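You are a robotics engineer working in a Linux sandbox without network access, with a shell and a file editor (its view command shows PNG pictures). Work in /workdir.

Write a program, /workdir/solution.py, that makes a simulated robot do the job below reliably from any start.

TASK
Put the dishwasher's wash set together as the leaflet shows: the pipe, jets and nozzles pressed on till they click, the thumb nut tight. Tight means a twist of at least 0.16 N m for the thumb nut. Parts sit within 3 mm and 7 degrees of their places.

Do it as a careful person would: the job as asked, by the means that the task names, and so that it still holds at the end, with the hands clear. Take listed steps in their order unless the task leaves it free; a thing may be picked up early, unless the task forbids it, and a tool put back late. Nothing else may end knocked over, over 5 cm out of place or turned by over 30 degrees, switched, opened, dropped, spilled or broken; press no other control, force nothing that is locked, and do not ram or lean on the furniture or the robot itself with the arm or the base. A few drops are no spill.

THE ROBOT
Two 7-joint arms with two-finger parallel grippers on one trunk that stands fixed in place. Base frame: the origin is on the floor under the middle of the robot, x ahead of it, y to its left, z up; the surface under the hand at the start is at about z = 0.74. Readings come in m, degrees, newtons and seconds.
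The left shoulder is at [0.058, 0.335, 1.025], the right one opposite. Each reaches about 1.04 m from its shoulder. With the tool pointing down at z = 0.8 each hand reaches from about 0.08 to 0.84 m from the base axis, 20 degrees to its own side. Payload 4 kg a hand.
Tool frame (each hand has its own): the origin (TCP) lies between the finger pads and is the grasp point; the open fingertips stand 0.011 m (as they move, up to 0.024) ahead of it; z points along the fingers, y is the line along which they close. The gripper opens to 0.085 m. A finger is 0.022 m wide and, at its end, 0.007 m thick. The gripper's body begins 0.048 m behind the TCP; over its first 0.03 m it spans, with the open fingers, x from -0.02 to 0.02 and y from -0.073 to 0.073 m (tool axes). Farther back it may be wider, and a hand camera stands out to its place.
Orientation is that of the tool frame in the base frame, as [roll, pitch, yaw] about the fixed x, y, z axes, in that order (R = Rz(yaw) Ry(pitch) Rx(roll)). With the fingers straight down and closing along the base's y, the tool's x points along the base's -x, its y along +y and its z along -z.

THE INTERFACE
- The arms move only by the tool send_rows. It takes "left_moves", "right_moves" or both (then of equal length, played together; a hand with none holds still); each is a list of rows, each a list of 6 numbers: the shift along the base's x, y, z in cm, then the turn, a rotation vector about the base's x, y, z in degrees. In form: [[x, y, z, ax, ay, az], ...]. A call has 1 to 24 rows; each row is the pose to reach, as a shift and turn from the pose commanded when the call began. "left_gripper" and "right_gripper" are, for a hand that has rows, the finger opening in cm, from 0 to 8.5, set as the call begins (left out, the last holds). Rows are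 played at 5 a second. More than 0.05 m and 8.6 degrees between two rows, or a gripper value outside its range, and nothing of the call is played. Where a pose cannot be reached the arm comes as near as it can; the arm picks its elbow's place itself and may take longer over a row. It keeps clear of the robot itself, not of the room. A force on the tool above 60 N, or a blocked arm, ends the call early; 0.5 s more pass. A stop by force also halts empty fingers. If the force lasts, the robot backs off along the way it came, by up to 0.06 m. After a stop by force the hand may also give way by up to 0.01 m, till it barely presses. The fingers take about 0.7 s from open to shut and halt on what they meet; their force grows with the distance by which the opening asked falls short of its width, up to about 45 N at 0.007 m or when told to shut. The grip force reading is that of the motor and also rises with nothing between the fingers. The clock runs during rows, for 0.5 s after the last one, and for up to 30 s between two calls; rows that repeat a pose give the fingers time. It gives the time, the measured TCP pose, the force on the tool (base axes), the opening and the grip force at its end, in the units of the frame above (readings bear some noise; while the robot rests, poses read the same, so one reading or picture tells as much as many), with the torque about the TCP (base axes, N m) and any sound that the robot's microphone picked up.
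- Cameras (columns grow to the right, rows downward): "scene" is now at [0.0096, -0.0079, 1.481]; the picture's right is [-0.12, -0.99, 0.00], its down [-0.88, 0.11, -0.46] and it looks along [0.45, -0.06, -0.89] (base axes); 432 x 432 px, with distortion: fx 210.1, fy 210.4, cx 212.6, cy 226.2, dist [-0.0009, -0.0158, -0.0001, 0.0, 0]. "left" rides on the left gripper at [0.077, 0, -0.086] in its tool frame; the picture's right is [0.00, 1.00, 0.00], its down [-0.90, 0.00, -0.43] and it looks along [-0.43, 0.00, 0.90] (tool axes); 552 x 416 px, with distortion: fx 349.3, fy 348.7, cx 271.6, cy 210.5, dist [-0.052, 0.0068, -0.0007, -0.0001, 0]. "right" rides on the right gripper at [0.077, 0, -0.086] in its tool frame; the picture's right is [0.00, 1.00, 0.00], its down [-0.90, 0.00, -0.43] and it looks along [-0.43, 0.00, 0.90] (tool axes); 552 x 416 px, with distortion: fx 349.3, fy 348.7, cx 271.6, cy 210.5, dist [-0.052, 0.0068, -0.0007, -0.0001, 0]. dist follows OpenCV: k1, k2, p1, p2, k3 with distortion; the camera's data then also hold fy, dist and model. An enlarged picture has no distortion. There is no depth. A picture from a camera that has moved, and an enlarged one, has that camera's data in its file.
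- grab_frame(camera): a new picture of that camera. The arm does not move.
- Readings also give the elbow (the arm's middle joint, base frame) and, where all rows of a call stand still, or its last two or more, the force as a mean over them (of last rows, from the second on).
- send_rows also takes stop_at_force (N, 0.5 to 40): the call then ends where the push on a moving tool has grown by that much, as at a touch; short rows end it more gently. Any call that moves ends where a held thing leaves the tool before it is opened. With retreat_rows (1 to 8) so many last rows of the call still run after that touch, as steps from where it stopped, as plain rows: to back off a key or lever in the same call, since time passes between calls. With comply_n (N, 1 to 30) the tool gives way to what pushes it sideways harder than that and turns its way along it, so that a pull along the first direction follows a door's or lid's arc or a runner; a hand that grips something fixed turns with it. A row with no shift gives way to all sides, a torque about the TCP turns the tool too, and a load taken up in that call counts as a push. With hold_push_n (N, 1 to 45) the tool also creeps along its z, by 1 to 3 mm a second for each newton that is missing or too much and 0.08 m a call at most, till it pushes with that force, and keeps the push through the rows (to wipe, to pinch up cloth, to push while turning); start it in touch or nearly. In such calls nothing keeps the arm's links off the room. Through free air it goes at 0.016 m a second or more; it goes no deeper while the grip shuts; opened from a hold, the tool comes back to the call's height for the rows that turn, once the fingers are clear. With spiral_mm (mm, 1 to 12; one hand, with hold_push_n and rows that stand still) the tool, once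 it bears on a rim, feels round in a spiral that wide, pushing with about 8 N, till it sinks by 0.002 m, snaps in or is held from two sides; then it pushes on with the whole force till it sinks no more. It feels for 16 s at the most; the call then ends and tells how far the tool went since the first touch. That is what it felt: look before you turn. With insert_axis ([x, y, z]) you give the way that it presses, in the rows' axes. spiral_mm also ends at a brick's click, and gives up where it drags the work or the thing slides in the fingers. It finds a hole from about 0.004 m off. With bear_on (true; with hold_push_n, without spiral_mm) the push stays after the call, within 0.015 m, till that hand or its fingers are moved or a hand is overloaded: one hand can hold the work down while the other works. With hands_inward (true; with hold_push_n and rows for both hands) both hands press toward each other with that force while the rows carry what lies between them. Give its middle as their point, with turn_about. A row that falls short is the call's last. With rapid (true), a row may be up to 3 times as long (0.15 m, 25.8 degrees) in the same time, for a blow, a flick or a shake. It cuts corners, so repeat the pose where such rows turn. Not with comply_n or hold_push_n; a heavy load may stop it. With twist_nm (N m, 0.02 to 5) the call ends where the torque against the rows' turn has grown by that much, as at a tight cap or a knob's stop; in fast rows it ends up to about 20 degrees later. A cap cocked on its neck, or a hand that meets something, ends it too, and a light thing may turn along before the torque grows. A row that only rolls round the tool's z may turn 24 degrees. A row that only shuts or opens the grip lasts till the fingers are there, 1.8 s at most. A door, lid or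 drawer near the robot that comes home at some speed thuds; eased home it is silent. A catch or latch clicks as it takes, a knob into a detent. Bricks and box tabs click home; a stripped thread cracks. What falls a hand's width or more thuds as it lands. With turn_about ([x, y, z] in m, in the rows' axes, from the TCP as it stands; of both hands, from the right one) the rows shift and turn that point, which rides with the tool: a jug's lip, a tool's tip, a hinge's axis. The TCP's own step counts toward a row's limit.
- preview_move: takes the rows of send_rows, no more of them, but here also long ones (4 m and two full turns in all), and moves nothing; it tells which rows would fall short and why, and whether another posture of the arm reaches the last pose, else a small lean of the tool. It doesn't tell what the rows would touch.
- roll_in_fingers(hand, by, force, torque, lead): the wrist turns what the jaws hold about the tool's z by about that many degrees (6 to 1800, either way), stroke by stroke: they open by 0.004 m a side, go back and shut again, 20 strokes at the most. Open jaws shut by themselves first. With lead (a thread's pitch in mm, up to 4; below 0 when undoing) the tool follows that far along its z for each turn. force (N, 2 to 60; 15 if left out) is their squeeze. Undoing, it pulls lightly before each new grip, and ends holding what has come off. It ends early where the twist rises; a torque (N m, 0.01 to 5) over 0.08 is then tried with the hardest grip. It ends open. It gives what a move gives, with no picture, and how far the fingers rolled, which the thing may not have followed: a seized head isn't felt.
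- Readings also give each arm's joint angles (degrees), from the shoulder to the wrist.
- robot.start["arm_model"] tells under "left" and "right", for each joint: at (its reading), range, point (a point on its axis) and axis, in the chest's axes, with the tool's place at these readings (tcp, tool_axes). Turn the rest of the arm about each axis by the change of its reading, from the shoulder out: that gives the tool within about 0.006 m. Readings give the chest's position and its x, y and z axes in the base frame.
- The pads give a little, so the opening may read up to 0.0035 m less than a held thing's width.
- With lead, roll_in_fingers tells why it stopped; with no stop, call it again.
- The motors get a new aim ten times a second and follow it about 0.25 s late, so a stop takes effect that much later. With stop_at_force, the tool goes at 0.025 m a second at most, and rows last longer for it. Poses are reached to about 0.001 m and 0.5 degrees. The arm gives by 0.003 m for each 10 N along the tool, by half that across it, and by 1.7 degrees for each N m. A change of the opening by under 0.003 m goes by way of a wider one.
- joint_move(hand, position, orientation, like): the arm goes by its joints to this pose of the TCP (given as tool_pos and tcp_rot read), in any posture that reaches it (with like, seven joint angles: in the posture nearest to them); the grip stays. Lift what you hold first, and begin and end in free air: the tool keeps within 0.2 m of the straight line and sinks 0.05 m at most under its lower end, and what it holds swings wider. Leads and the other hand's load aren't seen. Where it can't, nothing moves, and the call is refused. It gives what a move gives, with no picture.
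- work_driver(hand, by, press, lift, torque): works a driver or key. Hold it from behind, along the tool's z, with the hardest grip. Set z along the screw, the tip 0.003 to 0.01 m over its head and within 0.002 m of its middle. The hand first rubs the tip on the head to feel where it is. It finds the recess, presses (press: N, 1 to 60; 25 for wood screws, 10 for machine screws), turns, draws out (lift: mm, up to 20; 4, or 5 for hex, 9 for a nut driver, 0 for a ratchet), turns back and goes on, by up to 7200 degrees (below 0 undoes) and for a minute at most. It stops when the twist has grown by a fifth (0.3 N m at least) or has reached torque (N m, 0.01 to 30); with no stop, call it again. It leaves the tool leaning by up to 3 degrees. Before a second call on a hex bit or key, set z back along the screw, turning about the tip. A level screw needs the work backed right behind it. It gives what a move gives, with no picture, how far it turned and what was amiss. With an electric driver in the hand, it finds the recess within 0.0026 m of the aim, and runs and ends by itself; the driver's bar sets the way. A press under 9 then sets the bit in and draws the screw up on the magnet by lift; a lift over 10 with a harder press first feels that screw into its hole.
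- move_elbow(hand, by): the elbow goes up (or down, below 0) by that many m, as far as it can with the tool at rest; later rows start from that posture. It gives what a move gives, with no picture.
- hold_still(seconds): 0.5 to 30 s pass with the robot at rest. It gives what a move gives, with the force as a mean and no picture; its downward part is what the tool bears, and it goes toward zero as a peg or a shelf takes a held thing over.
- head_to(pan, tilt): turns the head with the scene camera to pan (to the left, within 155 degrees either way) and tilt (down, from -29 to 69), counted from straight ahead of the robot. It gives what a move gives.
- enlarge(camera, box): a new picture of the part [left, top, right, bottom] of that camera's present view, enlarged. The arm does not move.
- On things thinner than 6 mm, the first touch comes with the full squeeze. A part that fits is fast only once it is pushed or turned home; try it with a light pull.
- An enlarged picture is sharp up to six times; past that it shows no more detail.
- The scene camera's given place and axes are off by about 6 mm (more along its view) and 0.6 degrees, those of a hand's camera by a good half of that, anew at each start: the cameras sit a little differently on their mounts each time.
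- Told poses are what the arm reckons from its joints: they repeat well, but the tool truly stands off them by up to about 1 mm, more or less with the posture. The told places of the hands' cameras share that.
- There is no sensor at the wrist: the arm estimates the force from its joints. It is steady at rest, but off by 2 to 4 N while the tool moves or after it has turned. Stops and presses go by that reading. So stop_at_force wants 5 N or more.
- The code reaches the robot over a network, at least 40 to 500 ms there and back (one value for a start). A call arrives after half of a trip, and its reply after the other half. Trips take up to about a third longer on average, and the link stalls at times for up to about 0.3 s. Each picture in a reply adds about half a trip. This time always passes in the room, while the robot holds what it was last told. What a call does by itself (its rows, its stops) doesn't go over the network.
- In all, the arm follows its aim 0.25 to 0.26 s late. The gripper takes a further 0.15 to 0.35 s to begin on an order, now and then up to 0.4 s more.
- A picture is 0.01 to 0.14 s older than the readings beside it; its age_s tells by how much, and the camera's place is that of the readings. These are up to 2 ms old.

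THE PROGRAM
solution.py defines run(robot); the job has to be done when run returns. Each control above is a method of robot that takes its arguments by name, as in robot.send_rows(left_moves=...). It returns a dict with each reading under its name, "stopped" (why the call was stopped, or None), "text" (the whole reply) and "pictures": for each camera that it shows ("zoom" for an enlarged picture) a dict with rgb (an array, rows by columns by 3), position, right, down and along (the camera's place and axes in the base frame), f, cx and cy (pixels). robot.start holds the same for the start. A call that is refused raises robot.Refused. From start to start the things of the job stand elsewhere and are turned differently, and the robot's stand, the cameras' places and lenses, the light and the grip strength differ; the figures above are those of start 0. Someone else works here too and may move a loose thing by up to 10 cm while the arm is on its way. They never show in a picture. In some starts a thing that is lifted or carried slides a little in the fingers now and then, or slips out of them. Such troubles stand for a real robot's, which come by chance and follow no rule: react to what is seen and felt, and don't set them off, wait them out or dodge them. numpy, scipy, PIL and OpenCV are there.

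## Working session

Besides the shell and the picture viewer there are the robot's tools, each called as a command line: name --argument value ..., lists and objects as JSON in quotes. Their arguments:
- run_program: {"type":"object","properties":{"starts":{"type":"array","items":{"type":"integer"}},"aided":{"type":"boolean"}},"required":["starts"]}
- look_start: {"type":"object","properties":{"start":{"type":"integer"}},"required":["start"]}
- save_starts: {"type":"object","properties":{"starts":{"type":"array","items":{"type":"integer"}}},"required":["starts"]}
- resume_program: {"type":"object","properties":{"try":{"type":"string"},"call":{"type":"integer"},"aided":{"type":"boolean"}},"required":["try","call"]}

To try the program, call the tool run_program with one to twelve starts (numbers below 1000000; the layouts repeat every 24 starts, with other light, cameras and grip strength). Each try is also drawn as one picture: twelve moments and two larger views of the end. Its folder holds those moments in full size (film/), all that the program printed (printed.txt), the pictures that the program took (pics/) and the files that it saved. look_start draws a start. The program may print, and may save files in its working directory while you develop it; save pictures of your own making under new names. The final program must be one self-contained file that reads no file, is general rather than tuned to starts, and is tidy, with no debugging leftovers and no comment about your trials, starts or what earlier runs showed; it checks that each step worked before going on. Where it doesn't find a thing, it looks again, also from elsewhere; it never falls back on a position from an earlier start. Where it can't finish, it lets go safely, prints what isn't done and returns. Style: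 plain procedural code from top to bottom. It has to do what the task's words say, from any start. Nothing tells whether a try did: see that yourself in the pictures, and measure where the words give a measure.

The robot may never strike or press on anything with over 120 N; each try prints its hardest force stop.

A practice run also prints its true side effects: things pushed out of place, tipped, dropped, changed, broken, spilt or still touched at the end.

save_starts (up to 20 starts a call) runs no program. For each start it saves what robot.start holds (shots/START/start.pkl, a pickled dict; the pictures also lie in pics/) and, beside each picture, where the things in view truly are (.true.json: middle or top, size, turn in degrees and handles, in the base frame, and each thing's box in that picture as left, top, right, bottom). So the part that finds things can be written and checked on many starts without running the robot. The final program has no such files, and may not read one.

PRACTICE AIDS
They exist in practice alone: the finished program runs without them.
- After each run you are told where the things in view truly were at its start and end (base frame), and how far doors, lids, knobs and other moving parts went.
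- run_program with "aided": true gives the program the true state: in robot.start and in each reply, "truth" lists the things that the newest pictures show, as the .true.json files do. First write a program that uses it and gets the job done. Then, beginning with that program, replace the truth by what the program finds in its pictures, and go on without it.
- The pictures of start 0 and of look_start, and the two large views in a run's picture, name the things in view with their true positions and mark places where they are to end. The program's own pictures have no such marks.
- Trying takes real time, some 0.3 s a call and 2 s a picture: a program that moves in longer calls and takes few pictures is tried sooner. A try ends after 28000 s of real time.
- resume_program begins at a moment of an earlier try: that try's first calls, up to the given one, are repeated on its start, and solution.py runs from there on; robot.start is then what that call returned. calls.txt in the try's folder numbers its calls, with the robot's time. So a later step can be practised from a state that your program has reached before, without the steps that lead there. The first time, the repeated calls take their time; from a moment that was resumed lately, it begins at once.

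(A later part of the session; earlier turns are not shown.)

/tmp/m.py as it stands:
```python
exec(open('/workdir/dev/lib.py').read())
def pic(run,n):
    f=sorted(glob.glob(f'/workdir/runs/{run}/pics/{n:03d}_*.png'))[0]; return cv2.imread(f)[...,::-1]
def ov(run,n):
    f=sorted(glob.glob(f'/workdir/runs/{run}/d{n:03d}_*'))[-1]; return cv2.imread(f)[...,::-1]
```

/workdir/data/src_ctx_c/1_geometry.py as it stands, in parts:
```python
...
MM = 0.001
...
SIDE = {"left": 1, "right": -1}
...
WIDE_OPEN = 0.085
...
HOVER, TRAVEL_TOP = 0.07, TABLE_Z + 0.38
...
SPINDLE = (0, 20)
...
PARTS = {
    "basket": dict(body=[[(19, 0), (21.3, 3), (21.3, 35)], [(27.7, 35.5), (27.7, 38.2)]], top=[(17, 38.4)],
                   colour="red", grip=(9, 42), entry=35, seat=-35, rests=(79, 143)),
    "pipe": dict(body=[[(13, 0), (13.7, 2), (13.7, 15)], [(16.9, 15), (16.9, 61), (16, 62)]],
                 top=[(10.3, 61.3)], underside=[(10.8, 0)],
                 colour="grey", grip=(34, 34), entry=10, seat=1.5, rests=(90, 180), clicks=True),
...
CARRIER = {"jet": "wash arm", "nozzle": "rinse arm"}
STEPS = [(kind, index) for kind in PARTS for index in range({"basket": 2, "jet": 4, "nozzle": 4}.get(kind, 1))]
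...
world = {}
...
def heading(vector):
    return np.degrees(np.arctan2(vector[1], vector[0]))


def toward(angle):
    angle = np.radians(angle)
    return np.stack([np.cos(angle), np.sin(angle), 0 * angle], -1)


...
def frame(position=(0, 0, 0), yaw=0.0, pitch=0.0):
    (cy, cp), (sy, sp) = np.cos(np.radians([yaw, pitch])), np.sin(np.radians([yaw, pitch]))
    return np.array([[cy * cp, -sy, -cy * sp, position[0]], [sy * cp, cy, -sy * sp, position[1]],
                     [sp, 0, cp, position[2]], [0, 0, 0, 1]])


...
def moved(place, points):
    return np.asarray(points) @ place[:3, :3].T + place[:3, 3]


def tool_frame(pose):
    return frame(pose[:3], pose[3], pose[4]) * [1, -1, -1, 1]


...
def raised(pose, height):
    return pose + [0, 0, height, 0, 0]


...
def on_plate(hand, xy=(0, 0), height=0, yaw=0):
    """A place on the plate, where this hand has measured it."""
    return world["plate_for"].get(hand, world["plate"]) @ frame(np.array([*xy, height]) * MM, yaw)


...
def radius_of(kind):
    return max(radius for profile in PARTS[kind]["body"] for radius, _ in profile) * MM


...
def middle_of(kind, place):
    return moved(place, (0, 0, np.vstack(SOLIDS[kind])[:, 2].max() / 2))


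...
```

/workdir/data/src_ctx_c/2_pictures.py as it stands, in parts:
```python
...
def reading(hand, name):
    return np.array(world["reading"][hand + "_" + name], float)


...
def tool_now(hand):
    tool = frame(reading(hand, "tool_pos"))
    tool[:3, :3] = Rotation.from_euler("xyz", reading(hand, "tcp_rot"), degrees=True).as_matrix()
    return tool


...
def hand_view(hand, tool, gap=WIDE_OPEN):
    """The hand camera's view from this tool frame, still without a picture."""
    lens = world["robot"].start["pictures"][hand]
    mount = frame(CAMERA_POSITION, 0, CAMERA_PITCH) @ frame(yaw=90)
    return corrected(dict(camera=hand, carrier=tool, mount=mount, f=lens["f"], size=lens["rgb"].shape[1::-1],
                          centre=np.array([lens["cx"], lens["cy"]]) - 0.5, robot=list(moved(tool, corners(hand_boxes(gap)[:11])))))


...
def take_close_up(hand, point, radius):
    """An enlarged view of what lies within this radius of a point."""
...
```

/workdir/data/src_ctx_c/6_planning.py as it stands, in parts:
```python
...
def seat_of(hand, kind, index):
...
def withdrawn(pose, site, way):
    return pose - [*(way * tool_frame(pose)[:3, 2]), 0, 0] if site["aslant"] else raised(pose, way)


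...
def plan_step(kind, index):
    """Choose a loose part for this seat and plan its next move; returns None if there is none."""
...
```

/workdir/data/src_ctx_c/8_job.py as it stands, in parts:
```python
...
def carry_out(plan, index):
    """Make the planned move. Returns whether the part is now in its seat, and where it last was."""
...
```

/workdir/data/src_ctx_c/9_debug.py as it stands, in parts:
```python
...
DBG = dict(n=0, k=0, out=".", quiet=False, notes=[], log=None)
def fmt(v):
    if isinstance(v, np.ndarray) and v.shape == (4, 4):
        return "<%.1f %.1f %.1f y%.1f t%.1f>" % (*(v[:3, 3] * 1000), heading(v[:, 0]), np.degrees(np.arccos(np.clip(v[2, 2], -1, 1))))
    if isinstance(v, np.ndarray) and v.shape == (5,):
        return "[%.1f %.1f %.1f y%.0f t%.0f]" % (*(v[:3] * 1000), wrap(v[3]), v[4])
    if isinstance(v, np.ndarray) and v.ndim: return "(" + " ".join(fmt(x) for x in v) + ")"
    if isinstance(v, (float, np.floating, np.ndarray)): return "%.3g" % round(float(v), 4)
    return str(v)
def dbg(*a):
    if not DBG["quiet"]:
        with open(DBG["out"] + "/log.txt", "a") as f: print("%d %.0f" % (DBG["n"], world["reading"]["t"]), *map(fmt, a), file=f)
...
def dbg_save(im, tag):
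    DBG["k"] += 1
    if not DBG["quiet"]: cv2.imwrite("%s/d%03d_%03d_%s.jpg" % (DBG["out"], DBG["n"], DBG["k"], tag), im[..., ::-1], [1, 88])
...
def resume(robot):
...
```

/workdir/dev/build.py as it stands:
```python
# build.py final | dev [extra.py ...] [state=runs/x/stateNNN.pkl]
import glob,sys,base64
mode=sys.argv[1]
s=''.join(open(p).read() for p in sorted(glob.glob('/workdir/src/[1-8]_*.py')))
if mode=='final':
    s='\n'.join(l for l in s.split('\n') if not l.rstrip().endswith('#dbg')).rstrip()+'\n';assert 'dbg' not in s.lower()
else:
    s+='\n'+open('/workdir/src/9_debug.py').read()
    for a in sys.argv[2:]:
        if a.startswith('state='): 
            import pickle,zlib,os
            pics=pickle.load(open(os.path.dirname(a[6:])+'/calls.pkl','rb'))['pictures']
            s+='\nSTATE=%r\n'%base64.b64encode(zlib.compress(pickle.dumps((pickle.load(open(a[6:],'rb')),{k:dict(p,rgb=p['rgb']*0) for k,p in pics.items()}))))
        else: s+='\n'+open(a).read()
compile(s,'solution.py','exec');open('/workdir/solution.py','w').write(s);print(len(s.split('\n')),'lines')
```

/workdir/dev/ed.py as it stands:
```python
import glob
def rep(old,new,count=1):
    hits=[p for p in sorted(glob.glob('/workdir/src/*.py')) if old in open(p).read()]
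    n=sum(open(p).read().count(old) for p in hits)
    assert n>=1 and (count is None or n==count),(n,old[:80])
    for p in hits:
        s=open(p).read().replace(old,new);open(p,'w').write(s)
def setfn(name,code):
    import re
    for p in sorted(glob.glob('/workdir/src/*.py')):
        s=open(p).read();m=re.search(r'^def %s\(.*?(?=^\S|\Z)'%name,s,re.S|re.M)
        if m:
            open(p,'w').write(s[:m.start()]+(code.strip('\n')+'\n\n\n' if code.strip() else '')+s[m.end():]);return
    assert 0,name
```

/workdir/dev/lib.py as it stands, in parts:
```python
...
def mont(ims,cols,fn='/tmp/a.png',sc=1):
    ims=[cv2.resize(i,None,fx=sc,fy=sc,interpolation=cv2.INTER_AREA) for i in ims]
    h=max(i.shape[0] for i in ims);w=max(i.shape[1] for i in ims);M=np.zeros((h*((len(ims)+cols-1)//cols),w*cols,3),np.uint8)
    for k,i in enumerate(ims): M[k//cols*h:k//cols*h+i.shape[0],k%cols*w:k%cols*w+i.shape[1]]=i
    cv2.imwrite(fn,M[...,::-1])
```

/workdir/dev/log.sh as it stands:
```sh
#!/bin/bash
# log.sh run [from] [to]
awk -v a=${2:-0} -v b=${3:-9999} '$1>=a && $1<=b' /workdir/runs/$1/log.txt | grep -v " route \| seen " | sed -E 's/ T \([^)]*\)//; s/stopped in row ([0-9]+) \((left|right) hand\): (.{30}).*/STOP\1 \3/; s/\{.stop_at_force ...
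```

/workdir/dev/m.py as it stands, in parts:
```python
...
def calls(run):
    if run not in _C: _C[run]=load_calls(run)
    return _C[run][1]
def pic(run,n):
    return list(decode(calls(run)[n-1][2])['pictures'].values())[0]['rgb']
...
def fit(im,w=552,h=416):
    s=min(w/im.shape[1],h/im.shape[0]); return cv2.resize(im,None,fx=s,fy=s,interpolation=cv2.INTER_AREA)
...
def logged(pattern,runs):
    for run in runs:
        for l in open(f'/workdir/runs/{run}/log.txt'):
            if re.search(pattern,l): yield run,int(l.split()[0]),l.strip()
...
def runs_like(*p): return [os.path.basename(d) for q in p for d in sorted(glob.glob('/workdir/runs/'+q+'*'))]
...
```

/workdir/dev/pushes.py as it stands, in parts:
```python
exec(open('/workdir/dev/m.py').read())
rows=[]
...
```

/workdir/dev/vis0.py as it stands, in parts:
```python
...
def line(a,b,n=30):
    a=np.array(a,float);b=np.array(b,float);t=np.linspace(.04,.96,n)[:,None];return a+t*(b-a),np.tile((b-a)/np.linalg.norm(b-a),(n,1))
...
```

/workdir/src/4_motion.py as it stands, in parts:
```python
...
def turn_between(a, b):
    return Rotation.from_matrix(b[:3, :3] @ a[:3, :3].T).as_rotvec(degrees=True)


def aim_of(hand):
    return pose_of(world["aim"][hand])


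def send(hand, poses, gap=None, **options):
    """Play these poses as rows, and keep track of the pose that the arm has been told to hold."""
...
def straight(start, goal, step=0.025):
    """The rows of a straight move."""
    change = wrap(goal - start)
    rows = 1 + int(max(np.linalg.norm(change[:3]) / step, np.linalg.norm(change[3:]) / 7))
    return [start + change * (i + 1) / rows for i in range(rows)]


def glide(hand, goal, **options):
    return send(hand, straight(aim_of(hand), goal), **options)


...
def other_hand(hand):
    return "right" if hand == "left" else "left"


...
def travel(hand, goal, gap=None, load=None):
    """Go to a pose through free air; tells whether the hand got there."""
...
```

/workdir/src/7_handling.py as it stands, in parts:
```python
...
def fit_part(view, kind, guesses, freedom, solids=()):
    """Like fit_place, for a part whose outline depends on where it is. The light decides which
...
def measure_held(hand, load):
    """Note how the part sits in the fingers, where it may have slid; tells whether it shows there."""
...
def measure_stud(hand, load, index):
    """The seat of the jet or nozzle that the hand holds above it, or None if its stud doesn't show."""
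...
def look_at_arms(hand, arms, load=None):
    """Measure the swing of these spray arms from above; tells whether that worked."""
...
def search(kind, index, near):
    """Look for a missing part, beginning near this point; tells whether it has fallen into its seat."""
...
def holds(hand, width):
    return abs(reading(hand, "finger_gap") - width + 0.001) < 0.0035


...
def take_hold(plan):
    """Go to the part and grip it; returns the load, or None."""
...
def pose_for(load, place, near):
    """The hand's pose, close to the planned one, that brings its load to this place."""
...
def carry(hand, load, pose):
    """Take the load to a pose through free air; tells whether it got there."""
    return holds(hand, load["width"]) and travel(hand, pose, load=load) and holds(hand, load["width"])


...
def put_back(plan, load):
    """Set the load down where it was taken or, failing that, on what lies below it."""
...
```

```bash
cd /workdir; cat > dev/x_map.py <<'E'
def trials():
    rng = np.random.default_rng(1)
    for k in range(70): yield rng.uniform(-1.8, 1.6), rng.uniform(-1, .6), k % 2
def push(hand, goal, c, s, mode):
    above, bottom = raised(goal, 0.015), raised(goal, -0.02)
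    r = send(hand, [*straight(aim_of(hand), above), above, *straight(above, bottom)], stop_at_force=13)
    e = (reading(hand, "tool_pos") - goal[:3]) * 1000
    if r.get("heard") or not r["stopped"]: return int(bool(r.get("heard"))), e
    if mode: r = send(hand, [aim_of(hand)] * 2, hold_push_n=14, spiral_mm=2, insert_axis=[0, 0, -1])
    else: r = send(hand, [aim_of(hand) + [*(x * MM * c[:2]), -z * MM, 0, 0] for x, z in [(2, 1), (2, 1), (-2, 1), (-2, 1), (2, 2), (2, 2), (-2, 2), (-2, 2), (0, 2), (0, 15)]], stop_at_force=20)
    return 2 * bool(r.get("heard")), e
def run(robot):
    resume(robot)
    kind, index = [s for s in STEPS if s not in world["done"]][0]
    load, R = None, []
    for a, b, mode in trials():
        while load is None:
            plan = plan_step(kind, index)
            if plan is None:
                search(kind, index, world["plate"][:3, 3] + [0.1, -.25, 0]); plan = plan_step(kind, index)
            if plan is None: return
            if plan["purpose"] != "seat": carry_out(plan, index); continue
            hand = plan["hand"]; load = take_hold(plan)
            if load: glide(hand, withdrawn(aim_of(hand), plan["source"], HOVER))
        rise, seat = plan["target"]["rise"], None
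        for _ in range(3):
            hover = raised(pose_for(load, seat_of(hand, kind, index), plan["put"]), rise)
            hover[:3] -= toward(hover[3]) * (0.002 + rise * np.tan(np.radians(max(0, hover[4]))))
            if not (carry(hand, load, hover) and measure_held(hand, load)): break
            if abs(pose_for(load, seat_of(hand, kind, index), hover)[4] - plan["put"][4]) > 6: break
            seat = measure_stud(hand, load, index)
            if seat is not None: break
            look_at_arms(hand, [CARRIER[kind]], load)
        if seat is None:
            put_back(plan, load); load = None; continue
        out = heading((seat - on_plate(hand, SPINDLE))[:, 3])
        c, s = toward(out), toward(out + 90)
        goal = pose_for(load, frame(MM * (a * c + b * s)) @ seat, hover)
        ok, e = push(hand, goal, c, s, mode)
        R.append((a, b, mode, ok, e @ c, e @ s, e[2], goal[4] - plan["put"][4], out, DBG["n"])); np.save("R.npy", R)
        r = glide(hand, raised(aim_of(hand), hover[2] - aim_of(hand)[2]), stop_at_force=30)
E
cat > dev/map.py <<'E'
import numpy as np,cv2,sys,glob
ims=[]
for a in sys.argv[1:]:
    R=np.load(glob.glob(f'/workdir/runs/{a}*/R.npy')[0]);im=np.full((300,520,3),255,np.uint8)
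    for g in range(-2,3):
        cv2.line(im,(260+120*g,0),(260+120*g,300),(200,200,200) if g else (0,0,0));cv2.line(im,(0,150+120*g),(520,150+120*g),(200,200,200) if g else (0,0,0))
    for r in R: cv2.circle(im,(int(260+120*r[0]),int(150-120*r[1])),6,[(0,0,255),(0,160,0),(255,0,0)][int(r[3])],-1 if r[6]>-12 or r[3] else 1)
    ims.append(im);print(a,len(R),{int(m):np.bincount(R[R[:,2]==m,3].astype(int),minlength=3).tolist() for m in np.unique(R[:,2])});print(''.join(str(int(v)) for v in R[:,3]))
cv2.imwrite('/tmp/a.png',np.hstack(ims))
E
python dev/build.py dev dev/x_map.py state=runs/025_start79/state228.pkl
```

```text
2209 lines
```

resume_program --try "025_start79" --call 228

```text
start 79: the program ran to its end; ended at 1720 s after 515 calls; force stops 0; side effects: lv nozzle1 is still touched; picture: runs/034_start79/film.png
truly, at the start (base frame, m): sump plate middle [0.441, -0.019, 0.844], turned -90.0 degrees; filter basket middle [0.594, 0.422, 0.768], turned -96.0 degrees; filter basket middle [0.409, -0.407, 0.768], turned 109.0 degrees; bearing ring middle [0.458, 0.489, 0.745], turned -140.0 degrees; wash arm middle [0.62, 0.236, 0.752], turned 9.0 degrees; spacer middle [0.739, 0.06, 0.752], turned 149.0 degrees; rinse arm middle [0.702, -0.319, 0.75], turned -71.0 degrees; overflow pipe middle [0.576, -0.515, 0.771], turned 83.0 degrees; wash jet middle [0.396, 0.289, 0.748], turned 33.0 degrees; wash jet middle [0.689, 0.013, 0.748], turned 89.0 degrees; wash jet middle [0.33, 0.212, 0.748], turned 144.0 degrees; wash jet middle [0.609, 0.062, 0.748], turned -84.0 degrees; rinse nozzle middle [0.49, -0.292, 0.748], turned -17.0 degrees; rinse nozzle middle [0.589, -0.259, 0.748], turned 155.0 degrees; rinse nozzle middle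 [0.553, -0.376, 0.748], turned 27.0 degrees; rinse nozzle middle [0.666, -0.138, 0.748], turned -79.0 degrees
truly, at the end (base frame, m): sump plate middle [0.441, -0.019, 0.844], turned -90.0 degrees; filter basket middle [0.401, 0.091, 0.782], turned 90.0 degrees; filter basket middle [0.4, -0.129, 0.782], turned -90.0 degrees; wash arm middle [0.461, -0.019, 0.88], turned -91.0 degrees; spacer middle [0.461, -0.019, 0.904], turned 128.0 degrees; rinse arm middle [0.461, -0.019, 0.926], turned 48.0 degrees; overflow pipe middle [0.383, -0.019, 0.821], turned 128.0 degrees; wash jet middle [0.46, -0.144, 0.893], turned -12.0 degrees; wash jet middle [0.461, -0.084, 0.893], turned 60.0 degrees; wash jet middle [0.463, 0.106, 0.893], turned 128.0 degrees; wash jet middle [0.462, 0.046, 0.893], turned -100.0 degrees; rinse nozzle middle [0.423, -0.062, 0.94], turned 78.0 degrees; rinse nozzle middle [0.39, -0.107, 0.98], turned -125.0 degrees; rinse nozzle middle [0.553, -0.376, 0.748], turned 27.0 degrees; rinse nozzle middle [0.5, 0.024, 0.94], turned -13.0 degrees; thumb nut middle [0.337, -0.489, 0.748], turned 85.0 degrees
```

```bash
cd /workdir; python dev/map.py 034
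```

```text
034 59 {0: [17, 7, 3], 1: [23, 7, 2]}
20210011011000200000000110010220010110000001101000000000000
```

View /tmp/a.png

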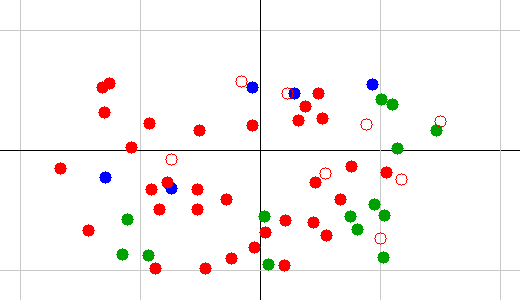

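```bash
cd /workdir; f=$(find shots -name "*.true.json" | head -1); head -c 700 $f; echo; python - <<'E'
import numpy as np
R=np.load('runs/034_start79/R.npy')
for r in R: print('%5.1f %5.1f ok%d end %5.1f %5.1f %5.1f lean %4.1f out %4.0f n%d'%(r[0],r[1],r[3],r[0]+r[4],r[1]+r[5],r[6],r[7],r[8],r[9]))
E
```

```text
{"time_s": 0.0, "things": [{"name": "sump plate", "centre": [0.698, 0.031, 0.844], "size": [0.33, 0.19, 0.209], "yaw": -88.0, "tilt": 0, "foot_top_z": [0.74, 0.949], "box": [176, 173, 261, 233]}, {"name": "filter basket", "centre": [0.499, 0.074, 0.768], "size": [0.056, 0.053, 0.056], "yaw": -87.0, "tilt": 0, "foot_top_z": [0.74, 0.796], "box": [197, 243, 213, 259]}, {"name": "filter basket", "centre": [0.54, -0.317, 0.768], "size": [0.056, 0.053, 0.056], "yaw": -159.0, "tilt": 0, "foot_top_z": [0.74, 0.796], "box": [303, 237, 319, 254]}, {"name": "bearing ring", "centre": [0.676, 0.452, 0.745], "size": [0.032, 0.032, 0.01], "yaw": -150.0, "tilt": 0, "foot_top_z": [0.74, 0.75], "box": [117, 
 -0.1   0.5 ok2 end  -1.0  -0.7  -1.6 lean -0.6 out -180 n11
 -1.3   0.5 ok0 end  -0.9   0.2  -2.4 lean  2.0 out -179 n17
 -0.7  -0.3 ok2 end  -1.1  -0.8  -2.9 lean  2.7 out -169 n28
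  0.1  -1.0 ok1 end   0.1  -2.2  -7.5 lean -0.4 out -169 n45
  0.8  -0.1 ok0 end   0.9  -0.6  -4.0 lean -2.0 out -169 n51
 -0.8  -0.3 ok0 end  -2.3  -1.1  -0.7 lean  0.5 out -168 n68
 -1.1  -0.6 ok1 end  -0.6  -2.4  -6.7 lean -0.0 out -167 n85
  0.8  -0.6 ok1 end  -0.8  -2.3  -9.7 lean -4.0 out -167 n90
 -0.2   0.6 ok0 end   0.8   0.3 -20.6 lean -3.8 out -168 n95
  1.5   0.2 ok1 end   0.6  -0.8  -7.9 lean -1.3 out -151 n105
  0.0  -0.6 ok1 end   0.4  -0.7  -8.3 lean -0.5 out -151 n110
 -1.3   0.6 ok0 end  -1.9   0.7  -2.3 lean  0.4 out -151 n116
 -0.0  -0.8 ok0 end  -2.0  -0.9  -3.9 lean  2.8 out -147 n122
  0.3   0.2 ok0 end  -0.1   0.1  -7.2 lean  4.3 out -154 n128
  0.3   0.5 ok2 end  -0.3  -0.5  -6.5 lean  4.8 out -154 n134
 -1.7  -0.2 ok0 end   0.3  -1.1  -6.5 lean  5.1 out -154 n140
 -0.2  -0.9 ok0 end   0.4  -0.7  -5.9 lean  4.5 out -154 n146
  0.4   0.4 ok0 end  -0.2  -1.1  -7.9 lean  3.5 out -154 n152
  0.2  -0.6 ok0 end  -0.3  -1.3  -7.5 lean  3.9 out -154 n158
  1.1  -0.2 ok0 end   0.5  -1.1  -6.9 lean  3.9 out -155 n164
 -0.1   0.2 ok0 end   0.0  -0.4  -1.3 lean  4.6 out -155 n170
 -1.3   0.3 ok0 end  -0.0  -0.3  -6.0 lean  4.6 out -158 n176
  0.5   0.3 ok0 end  -0.3  -0.1  -1.4 lean  3.3 out -157 n182
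 -1.1  -0.9 ok1 end   0.6  -1.7  -7.2 lean -0.3 out -155 n200
  1.1   0.4 ok1 end   0.6  -0.4  -8.5 lean -0.9 out -155 n205
  1.2  -0.2 ok0 end   0.7   0.4 -19.1 lean -0.8 out -155 n210
 -0.9  -1.0 ok0 end  -0.9  -1.4  -5.4 lean -0.5 out -167 n226
  1.0  -0.5 ok1 end   0.1  -1.3  -7.3 lean -0.1 out -170 n244
 -1.1   0.0 ok0 end   0.2  -0.8  -4.0 lean -0.1 out -170 n250
  0.9   0.5 ok2 end   0.3  -1.3   0.2 lean  3.5 out -168 n256
 -1.3  -0.2 ok2 end  -2.5  -0.9  -2.5 lean  5.1 out -165 n262
  0.2  -1.0 ok0 end   0.6  -1.5  -9.2 lean -0.2 out -166 n285
  0.5   0.5 ok0 end  -0.0  -0.9  -7.4 lean -0.1 out -175 n296
  1.0   0.4 ok1 end   1.5  -0.3  -5.8 lean -5.0 out  179 n301
  0.4  -0.6 ok0 end   0.7  -1.5  -1.0 lean -6.0 out -179 n307
  0.8  -0.7 ok1 end   0.7  -1.2  -9.9 lean  0.5 out -172 n312
  1.0  -0.9 ok1 end   0.7  -0.5  -8.8 lean  2.3 out -172 n317
  1.0  -0.7 ok0 end   0.8  -1.1 -20.1 lean  3.0 out -172 n322
 -0.5  -0.5 ok0 end  -1.0  -1.1  -6.6 lean  3.4 out -145 n333
  0.6  -0.7 ok0 end   0.5  -1.3  -1.4 lean  3.5 out -139 n344
 -0.5  -1.0 ok0 end  -0.5  -1.4  -1.6 lean -0.9 out -145 n350
 -0.9  -0.3 ok0 end  -0.6  -0.7  -7.3 lean -3.7 out -143 n356
 -0.5   0.2 ok0 end  -0.3   0.1  -3.9 lean  1.9 out -146 n373
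  1.1   0.0 ok1 end   0.9   0.8  -8.6 lean -0.6 out -147 n391
  1.0  -0.5 ok1 end   0.9   0.6 -10.2 lean  3.1 out -148 n396
  0.0  -0.7 ok0 end  -0.0   0.2 -11.7 lean  4.7 out -148 n402
 -0.9  -0.9 ok1 end   0.7   1.2 -13.0 lean  2.1 out -142 n418
 -0.9   0.2 ok0 end  -1.2   1.7  -4.0 lean -0.3 out -141 n424
 -0.5  -0.3 ok0 end  -0.6   1.4   2.6 lean  0.2 out -137 n444
  0.5  -0.3 ok0 end   1.1   0.2  -0.3 lean  1.5 out -137 n450
  0.7  -0.4 ok0 end   0.4   1.7   0.7 lean -0.8 out -134 n467
 -0.3  -0.4 ok0 end   0.5   1.5   0.8 lean -0.5 out -120 n478
 -1.4  -0.7 ok0 end  -0.8   1.1  -7.0 lean -1.1 out -122 n484
 -0.8  -0.5 ok0 end  -0.2   1.9 -11.9 lean -2.9 out -127 n489
 -0.7  -0.1 ok0 end  -0.3   1.3 -13.6 lean -4.1 out -128 n494
  1.5   0.2 ok0 end   1.8   1.8 -13.6 lean -4.0 out -128 n499
  0.9   0.2 ok0 end   1.3   2.3 -13.1 lean -4.0 out -129 n504
  0.2   0.5 ok0 end   0.2   2.2 -13.2 lean -3.8 out -130 n509
  0.5  -0.2 ok0 end   1.1   1.7 -12.3 lean -3.6 out -131 n514
```

```bash
cd /workdir; cat > dev/x_map2.py <<'E'
PARTS["nozzle"]["grip"] = (14, 5)
def trials():
    for k in range(10): yield 0, 0, 0
def push(hand, goal, c, s, mode):
    other = other_hand(hand)
    stud = goal[:3] - [0, 0, 0.03]
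    if "there" not in DBG:
        DBG["there"] = 1
        yaw = 90 * SIDE[other]
        cam = hand_view(other, tool_frame([0, 0, 0, yaw, -55]))["frame"]
        print(travel(other, np.array([*(stud - moved(cam, (0, -0.02, 0.25))), yaw, -55]), WIDE_OPEN))
    above, bottom = raised(goal, 0.015), raised(goal, -0.02)
    send(hand, [*straight(aim_of(hand), above), above, raised(goal, 0.009)], stop_at_force=13)
    dbg_save(take_close_up(other, stud, 0.01)["rgb"], "side")
    r = send(hand, [bottom], stop_at_force=13)
    e = (reading(hand, "tool_pos") - goal[:3]) * 1000
    dbg_save(take_close_up(other, stud, 0.01)["rgb"], "side")
    dbg_save(take_close_up(hand, stud, 0.015)["rgb"], "side")
    print(r.get("heard"), fmt(e))
    return int(bool(r.get("heard"))), e
E
python dev/build.py dev dev/x_map.py dev/x_map2.py state=runs/025_start79/state228.pkl
```

```text
2230 lines
```

resume_program --try "025_start79" --call 228

```text
start 79: the program ran to its end; ended at 617 s after 103 calls; force stops 0; side effects: lv nozzle1 is still touched; picture: runs/035_start79/film.png
truly, at the start (base frame, m): sump plate middle [0.441, -0.019, 0.844], turned -90.0 degrees; filter basket middle [0.594, 0.422, 0.768], turned -96.0 degrees; filter basket middle [0.409, -0.407, 0.768], turned 109.0 degrees; bearing ring middle [0.458, 0.489, 0.745], turned -140.0 degrees; wash arm middle [0.62, 0.236, 0.752], turned 9.0 degrees; spacer middle [0.739, 0.06, 0.752], turned 149.0 degrees; rinse arm middle [0.702, -0.319, 0.75], turned -71.0 degrees; overflow pipe middle [0.576, -0.515, 0.771], turned 83.0 degrees; wash jet middle [0.396, 0.289, 0.748], turned 33.0 degrees; wash jet middle [0.689, 0.013, 0.748], turned 89.0 degrees; wash jet middle [0.33, 0.212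, 0.748], turned 144.0 degrees; wash jet middle [0.609, 0.062, 0.748], turned -84.0 degrees; rinse nozzle middle [0.49, -0.292, 0.748], turned -17.0 degrees; rinse nozzle middle [0.589, -0.259, 0.748], turned 155.0 degrees; rinse nozzle middle [0.553, -0.376, 0.748], turned 27.0 degrees; rinse nozzle middle [0.666, -0.138, 0.748], turned -79.0 degrees
truly, at the end (base frame, m): sump plate middle [0.441, -0.019, 0.844], turned -90.0 degrees; filter basket middle [0.401, 0.091, 0.782], turned 90.0 degrees; filter basket middle [0.4, -0.129, 0.782], turned -90.0 degrees; wash arm middle [0.461, -0.02, 0.88], turned -90.0 degrees; rinse arm middle [0.461, -0.019, 0.926], turned 7.0 degrees; overflow pipe middle [0.383, -0.019, 0.821], turned 128.0 degrees; wash jet middle [0.461, -0.145, 0.893], turned -12.0 degrees; wash jet middle [0.461, 0.105, 0.893], turned 129.0 degrees; rinse nozzle middle [0.404, -0.026, 0.938], turned 20.0 degrees; rinse nozzle middle [0.348, -0.027, 0.97], turned -165.0 degrees; thumb nut middle [0.337, -0.489, 0.748], turned 85.0 degrees
True
snap (0.0853 0.787 -7.49)
snap (-0.0628 0.95 -6.6)
snap (1.67 0.674 -4.74)
snap (-0.892 0.919 -7.94)
snap (-1.34 0.397 -8.88)
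None (0.0182 0.697 -10)
snap (-0.606 0.584 -7.06)
None (0.635 0.227 0.0844)
```

```bash
cd /workdir; python - <<'E'
import cv2,glob,numpy as np
fs=sorted(glob.glob('runs/035_start79/*side.jpg'))[:18]
ims=[cv2.resize(cv2.imread(f),(300,226),interpolation=cv2.INTER_AREA) for f in fs]
ims+=[ims[0]*0]*(-len(ims)%6)
cv2.imwrite('/tmp/a.png',np.vstack([np.hstack(ims[i:i+6]) for i in range(0,len(ims),6)]))
E
```

```text
(no output)
```

View /tmp/a.png

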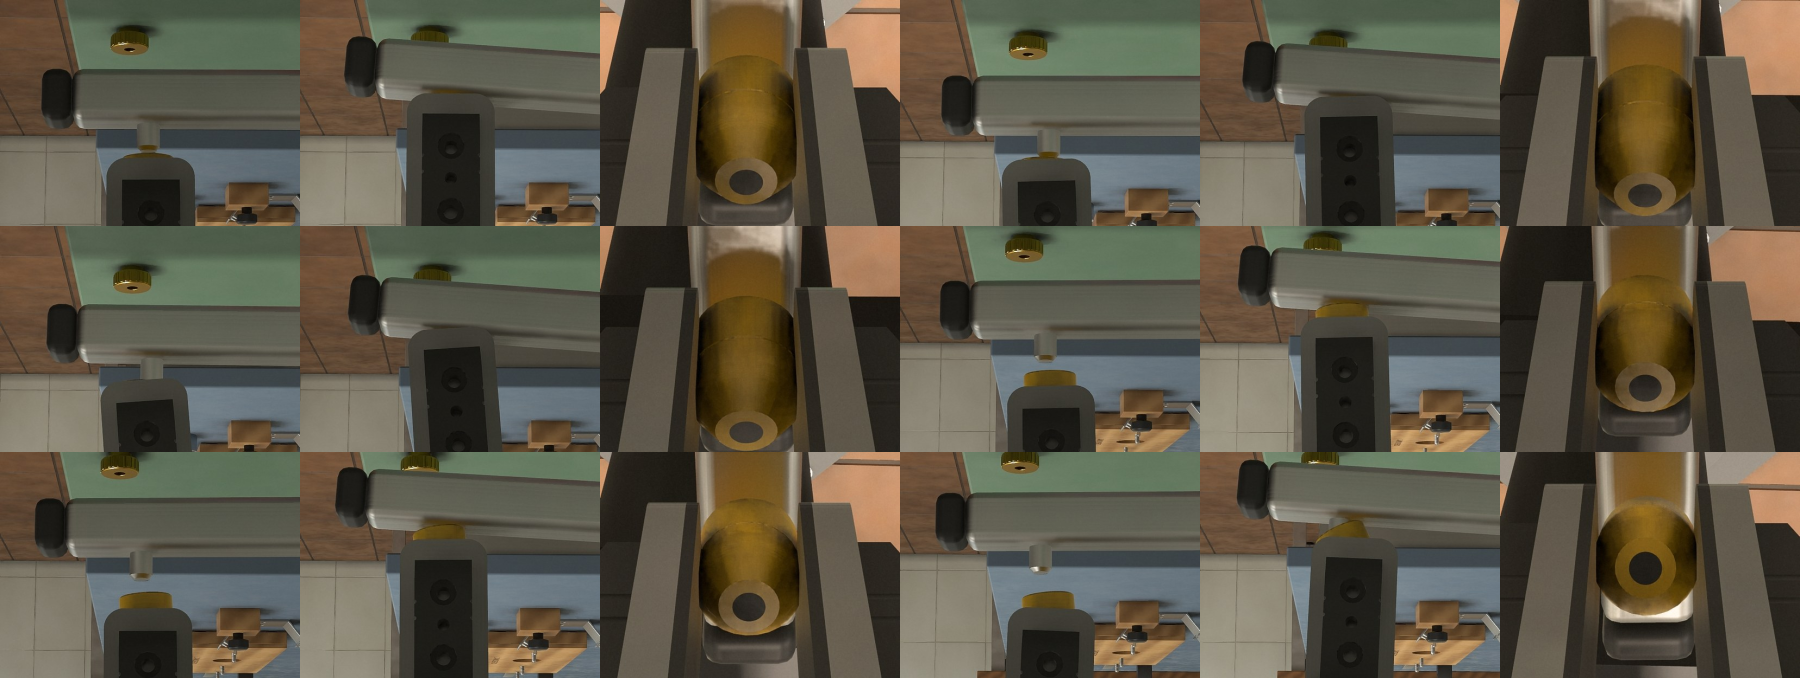

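```bash
cd /workdir; python - <<'E'
import cv2,glob,numpy as np
fs=sorted(glob.glob('runs/035_start79/*side.jpg'))[18:24]
ims=[cv2.resize(cv2.imread(f),(460,346),interpolation=cv2.INTER_AREA) for f in fs]
cv2.imwrite('/tmp/a.png',np.vstack([np.hstack(ims[i:i+3]) for i in range(0,len(ims),3)]))
E
dev/log.sh 035_start79 0 103 | grep -v "  f\|swing" | cut -c1-100
```

```text
3 467 measured nozzle <588.5 -259.8 739.9 y0.0 t0.0> 1
5 473 gripped (0.116 -0.0369 -0.41) 13.9 (-1.5 -1.2 0.3)
8 481 held nozzle (-0.162 -0.153 2.1) -0.393 0.97
9 481 stud 96 <-0.0 -0.3 0.0 y0.0 t0.0> 0.979
18 494 held nozzle (1.1 0.0065 1.9) -1.37 1
19 494 stud 96 <0.7 -1.2 0.0 y0.0 t0.0> 0.969
27 504 held nozzle (2.04 -0.0118 2.24) -2.78 0.984
28 504 stud 96 <0.6 -1.0 0.0 y0.0 t0.0> 1
36 514 held nozzle (-0.865 0.031 -1.09) -3.82 0.984
43 528 measured nozzle <587.2 -259.6 739.9 y0.0 t0.0> 1
45 533 gripped (0.05 -0.477 0.19) 13.6 (0.1 0 0.3)
48 543 held nozzle (-0.498 -0.135 -1.36) -1.12 0.985
49 543 stud 96 <0.7 -1.2 0.0 y0.0 t0.0> 0.979
57 552 held nozzle (-1.56 0.0083 -1.89) 0.975 0.853
58 552 stud 96 <0.6 -0.4 0.0 y0.0 t0.0> 0.979
66 562 held nozzle (-1.82 0.0175 -1.9) 2.48 0.875
67 562 stud 96 <0.4 -0.1 0.0 y-0.0 t0.0> 0.99
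75 572 held nozzle (1.94 -0.067 -10.7) 0.936 0.523
82 586 measured nozzle <584.8 -259.0 739.9 y0.0 t0.0> 1
84 591 gripped (0.213 0.401 0.19) 13.9 (0.6 0.8 -0.1)
87 600 held nozzle (0.709 -0.0887 0.741) -0.279 0.985
88 600 stud 96 <0.8 -1.4 0.0 y0.0 t0.0> 0.969
96 609 held nozzle (1.05 0.0004 1.59) -1.83 1
97 609 stud 96 <0.6 -0.9 0.0 y0.0 t0.0> 0.979
```

View /tmp/a.png

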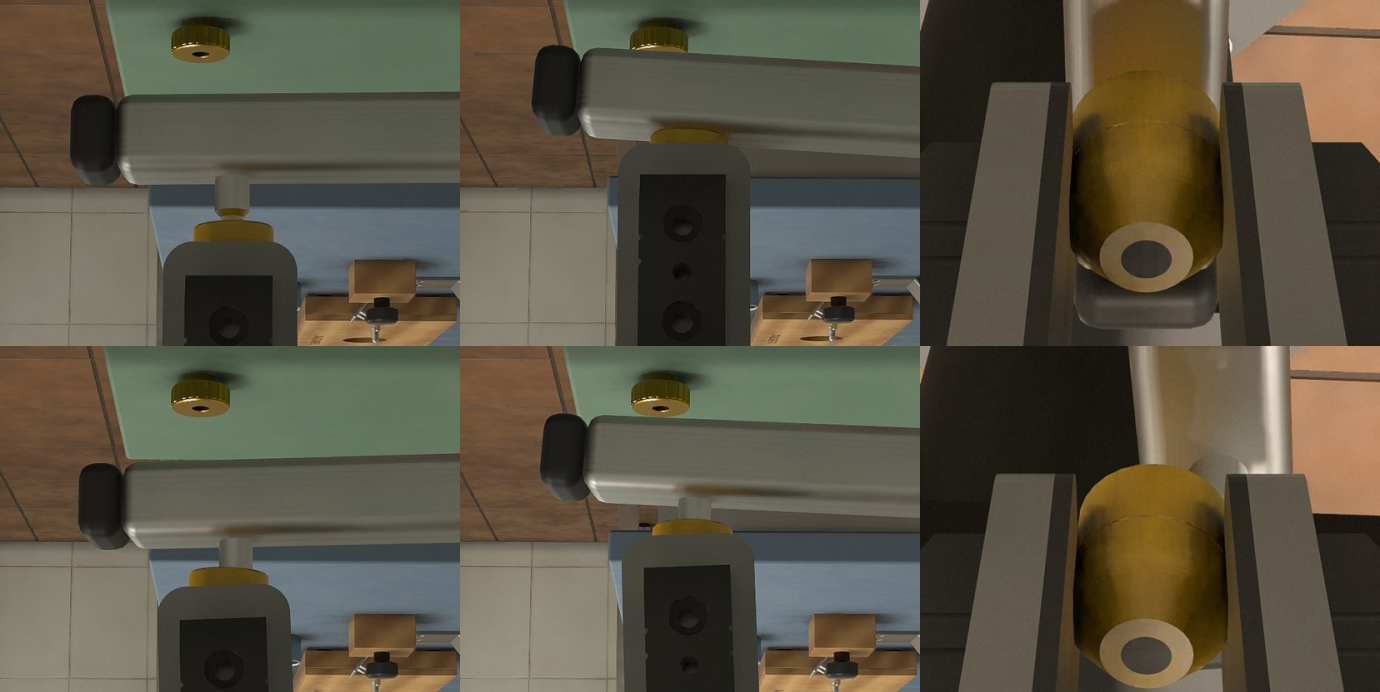

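```bash
cd /workdir; cat > dev/x_map2.py <<'E'
PARTS["nozzle"]["grip"] = (14, 3.5)
def trials():
    for k in range(24): yield 0.2, 0, 1 + k % 2
def push(hand, goal, c, s, mode):
    above, bottom = raised(goal, 0.011), raised(goal, -0.02)
    if mode == 1:
        r = send(hand, [*straight(aim_of(hand), above), above, above, raised(goal, -0.015)])
    else:
        send(hand, [*straight(aim_of(hand), above), above])
        r = send(hand, [raised(goal, z) for z in np.linspace(0.0095, -0.003, 23)] + [bottom], stop_at_force=13)
    e = (reading(hand, "tool_pos") - goal[:3]) * 1000
    return int(bool(r.get("heard"))), e
E
cat >> dev/x_map.py <<'E'
        if holds(hand, load["width"]): measure_held(hand, load)
        put_back(plan, load); load = None
E
python dev/build.py dev dev/x_map.py dev/x_map2.py state=runs/025_start79/state228.pkl
```

```text
2224 lines
```

resume_program --try "025_start79" --call 228

```text
start 79: the program ran to its end; ended at 1370 s after 413 calls; force stops 0; side effects: none; picture: runs/036_start79/film.png
truly, at the start (base frame, m): sump plate middle [0.441, -0.019, 0.844], turned -90.0 degrees; filter basket middle [0.594, 0.422, 0.768], turned -96.0 degrees; filter basket middle [0.409, -0.407, 0.768], turned 109.0 degrees; bearing ring middle [0.458, 0.489, 0.745], turned -140.0 degrees; wash arm middle [0.62, 0.236, 0.752], turned 9.0 degrees; spacer middle [0.739, 0.06, 0.752], turned 149.0 degrees; rinse arm middle [0.702, -0.319, 0.75], turned -71.0 degrees; overflow pipe middle [0.576, -0.515, 0.771], turned 83.0 degrees; wash jet middle [0.396, 0.289, 0.748], turned 33.0 degrees; wash jet middle [0.689, 0.013, 0.748], turned 89.0 degrees; wash jet middle [0.33, 0.212, 0.748], turned 144.0 degrees; wash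 jet middle [0.609, 0.062, 0.748], turned -84.0 degrees; rinse nozzle middle [0.49, -0.292, 0.748], turned -17.0 degrees; rinse nozzle middle [0.589, -0.259, 0.748], turned 155.0 degrees; rinse nozzle middle [0.553, -0.376, 0.748], turned 27.0 degrees; rinse nozzle middle [0.666, -0.138, 0.748], turned -79.0 degrees
truly, at the end (base frame, m): sump plate middle [0.441, -0.019, 0.844], turned -90.0 degrees; filter basket middle [0.401, 0.091, 0.782], turned 90.0 degrees; filter basket middle [0.4, -0.129, 0.782], turned -90.0 degrees; wash arm middle [0.461, -0.019, 0.88], turned -90.0 degrees; rinse arm middle [0.461, -0.019, 0.926], turned 6.0 degrees; overflow pipe middle [0.383, -0.019, 0.821], turned 128.0 degrees; wash jet middle [0.462, -0.144, 0.893], turned -11.0 degrees; wash jet middle [0.462, -0.084, 0.893], turned 60.0 degrees; wash jet middle [0.46, 0.106, 0.893], turned 129.0 degrees; wash jet middle [0.461, 0.046, 0.893], turned -99.0 degrees; rinse nozzle middle [0.404, -0.025, 0.939], turned 20.0 degrees; rinse nozzle middle [0.589, -0.226, 0.747], turned 61.0 degrees; rinse nozzle middle [0.445, -0.314, 0.747], turned -81.0 degrees; rinse nozzle middle [0.519, -0.014, 0.939], turned -72.0 degrees; thumb nut middle [0.337, -0.489, 0.748], turned 85.0 degrees
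```

```bash
cd /workdir; python dev/map.py 036; python - <<'E'
import numpy as np
R=np.load('runs/036_start79/R.npy')
for m in (1,2): print(m,' '.join('%d:%.0f(%.0f)'%(r[3],r[6],r[8]) for r in R[R[:,2]==m]))
E
```

```text
036 24 {1: [5, 7, 0], 2: [5, 7, 0]}
111001100110100101011110
1 1:-9(-180) 1:-9(-178) 0:-6(-169) 1:-9(-171) 0:-9(-174) 1:-10(-172) 1:-9(178) 0:-6(-178) 0:-9(-176) 0:-9(-176) 1:-11(-174) 1:-9(-173)
2 1:-7(-179) 0:-10(-178) 1:-8(-171) 0:-2(-170) 1:-8(-173) 0:-10(-171) 0:1(178) 1:-7(-177) 1:-7(-176) 1:-7(-175) 1:-7(-174) 0:-2(-172)
```

```bash
cd /workdir; python - <<'E'
exec(open('/workdir/dev/m.py').read())
R=np.load('runs/036_start79/R.npy');C=calls('036_start79');ims=[]
for r in R:
    n=int(r[9])
    if C[n+1][0]=='enlarge':
        im=fit(pic('036_start79',n+2)[:,110:-110],166,208).copy();cv2.putText(im,'%d m%d %.0f'%(r[3],r[2],r[6]),(3,15),0,.5,(255,255,255) if r[3] else (255,0,0),2);ims.append((r[3],im))
    f=C[n-1][2];print('%d m%d end %.1f %.1f %.1f'%(r[3],r[2],*r[4:7]),f['right_wrist_force'],end=' | ')
mont([im for k in (0,1) for ok,im in ims if ok==k][:16],8)
import collections
Q=collections.defaultdict(list)
for run,n,l in logged(' held ',runs_like('025','028')): Q[re.search(r'held (.*?) \(',l)[1]].append(float(l.split()[-1]))
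print()
for k,v in Q.items(): print(k,len(v),sorted(v)[:10])
E
```

```text
1 m1 end -0.3 -0.8 -9.2 [-2.6, -1.4, 12.4] | 1 m2 end -0.1 -1.0 -7.0 [0.3, -0.9, 2.5] | 1 m1 end 0.3 -1.2 -9.3 [-1.0, 0.5, 12.1] | 0 m2 end 0.2 -1.0 -10.4 [-0.1, -0.6, 4.5] | 0 m1 end -1.7 -1.3 -6.3 [-1.3, -1.7, 15.4] | 1 m2 end 0.8 -0.1 -8.3 [-0.5, -0.5, 2.6] | 1 m1 end -0.4 -0.4 -9.4 [-1.5, -2.6, 13.2] | 0 m2 end -0.4 -0.9 -1.6 [0.4, -0.7, 2.5] | 0 m1 end -1.6 0.1 -9.2 [0.9, -1.7, 11.1] | 1 m2 end 0.2 -0.0 -7.9 [-1.0, -0.2, 2.4] | 1 m1 end 0.2 -0.9 -9.8 [-2.7, -2.1, 11.2] | 0 m2 end -0.3 -0.9 -9.5 [0.2, -0.6, 3.0] | 1 m1 end 0.2 -1.2 -8.7 [-1.9, 0.1, 11.8] | 0 m2 end -0.2 -0.5 0.6 [-0.4, -1.6, 3.3] | 0 m1 end -0.9 -0.8 -6.4 [-0.4, -0.7, 16.5] | 1 m2 end 0.1 -0.4 -7.0 [-0.4, -0.9, 3.6] | 0 m1 end -0.1 -1.3 -8.9 [-2.9, -1.1, 13.7] | 1 m2 end -0.3 -0.4 -7.0 [-0.4, 0.2, 3.9] | 0 m1 end -0.1 -0.8 -9.1 [-1.7, -0.6, 12.2] | 1 m2 end 0.1 -0.3 -7.5 [0.3, -1.7, 3.5] | 1 m1 end 0.7 -0.3 -10.7 [-3.5, -1.5, 10.7] | 1 m2 end -1.1 -0.1 -7.1 [0.6, -0.4, 3.5] | 1 m1 end -0.5 -0.6 -9.3 [0.0, -0.7, 12.2] | 0 m2 end -0.9 -0.6 -2.4 [-0.7, -2.1, 2.4] | Traceback (most recent call last):
  File "<stdin>", line 11, in <module>
TypeError: 'NoneType' object is not subscriptable
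```

View /tmp/a.png

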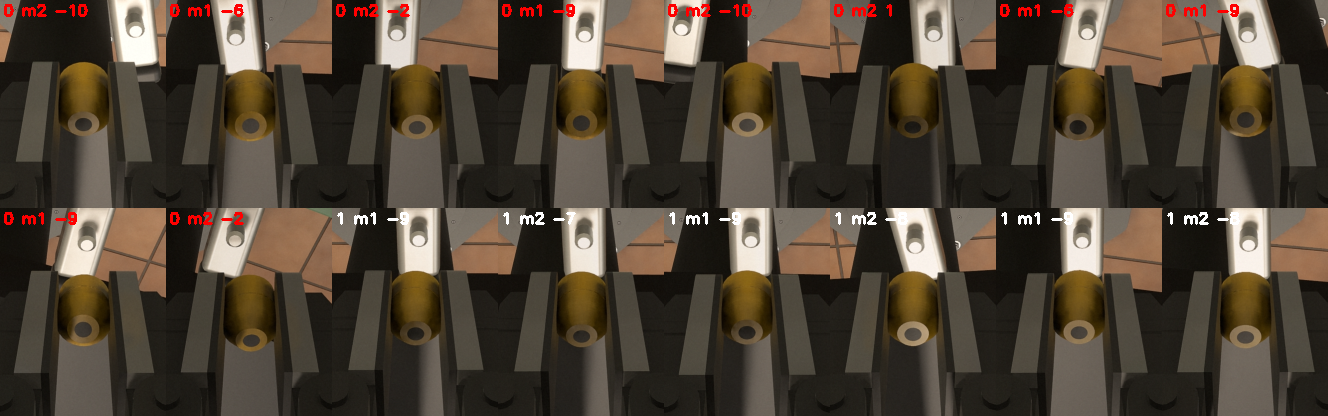

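```bash
cd /workdir; python - <<'E'
exec(open('dev/ed.py').read())
setfn('measure_held','''
def measure_held(hand, load):
    """Note how the part sits in the fingers, where it may have slid or tipped; tells whether it shows there."""
    tool, kind = tool_now(hand), load["kind"]
    place = tool @ load["hold"]
    view = take_close_up(hand, middle_of(kind, place), radius_of(kind) + 0.02)
    pads = frame((0, 0, (PARTS[kind]["grip"][1] + 7) * MM))
    starts = [frame((0, 0, -slide * MM)) @ place for slide in range(0, 25, 6)]
    if kind in CARRIER:
        starts += [place @ pads @ frame(pitch=lean) @ np.linalg.inv(pads) for lean in range(-40, 41, 10) if lean]
    fits = []
    for start in starts:
        guesses = [frame((0, 0, z * MM)) @ start @ frame((x * MM, 0, 0)) for z in range(-3, 4) for x in range(-2, 3)]
        fits.append(fit_part(view, kind, guesses, [0.001, 0.0005, 0.001, 0, 2, 0]))
        if fits[0][1] > 0.95:
            break
    seen, quality = max(fits, key=lambda fit: fit[1])
    dbg("held", kind, (np.linalg.inv(place) @ seen)[:3, 3] * 1000, turn_between(frame(), np.linalg.inv(place) @ seen)[1], quality)  #dbg
    if quality > 0.65:
        load["hold"] = np.linalg.inv(tool) @ seen
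    return quality > 0.65
''')
E
python dev/build.py dev; cat dev/lib.py | head -24; python - <<'E'
exec(open('/workdir/dev/m.py').read())
import collections
Q=collections.defaultdict(list)
for run,n,l in logged(r'^\d+ \d+ held ',runs_like('022','025','028')): Q[re.search(r'held (.*?) \(',l)[1]].append(float(l.split()[-1]))
for k,v in Q.items(): print(k,len(v),sorted(v)[:12])
E
```

```text
2171 lines
# exec this to get the program's functions offline
import glob,pickle,os,shutil,sys,json
for _f in sorted(glob.glob('/workdir/src/[1-9]_*.py')): exec(compile(open(_f).read(),_f,'exec'))
np.set_printoptions(precision=4,suppress=True,linewidth=200)
def outdir(d='/tmp/o'):
    shutil.rmtree(d,ignore_errors=True);os.makedirs(d);DBG.update(out=d,log=False,n=0,k=0)
def load_calls(run):
    f=open(f'/workdir/runs/{run}/calls.pkl','rb');start=pickle.load(f);C=[]
    while True:
        try: c=pickle.load(f)
        except Exception: break
        C.append(c)
    return start,C
def decode(r):
    return dict(r,pictures={k:dict(p,rgb=cv2.imdecode(np.frombuffer(p['rgb'],np.uint8),1)) if isinstance(p['rgb'],bytes) else p for k,p in r.get('pictures',{}).items()})
class EndOfLog(BaseException): pass
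class Replay:
    class Refused(Exception): pass
    def __init__(s,start,C): s.start=start;s.C=C;s.i=0
    def __getattr__(s,name):
        def f(**kw):
            if s.i>=len(s.C) or s.C[s.i][0]!=name: raise EndOfLog(f'call {s.i+1}: {name}')
            s.i+=1;return decode(s.C[s.i-1][2])
        return f
basket 62 [0.632, 0.664, 0.694, 0.72, 0.862, 0.878, 0.896, 0.898, 0.9, 0.909, 0.911, 0.911]
pipe 30 [0.784, 0.8, 0.824, 0.869, 0.897, 0.909, 0.934, 0.944, 0.945, 0.948, 0.95, 0.962]
ring 30 [0.902, 0.935, 0.936, 0.938, 0.948, 0.95, 0.96, 0.961, 0.962, 0.962, 0.963, 0.973]
wash arm 30 [0.768, 0.792, 0.84, 0.877, 0.877, 0.88, 0.901, 0.903, 0.905, 0.917, 0.931, 0.932]
jet 121 [0.913, 0.942, 0.944, 0.944, 0.944, 0.944, 0.944, 0.957, 0.957, 0.957, 0.958, 0.958]
spacer 25 [0.855, 0.855, 0.87, 0.871, 0.875, 0.903, 0.905, 0.905, 0.931, 0.947, 0.955, 0.96]
rinse arm 25 [0.865, 0.877, 0.894, 0.897, 0.91, 0.913, 0.923, 0.925, 0.926, 0.927, 0.927, 0.927]
nozzle 368 [0.493, 0.494, 0.521, 0.523, 0.562, 0.562, 0.582, 0.585, 0.591, 0.702, 0.841, 0.855]
nut 22 [0.843, 0.854, 0.902, 0.943, 0.952, 0.958, 0.962, 0.968, 0.97, 0.971, 0.979, 0.99]
```

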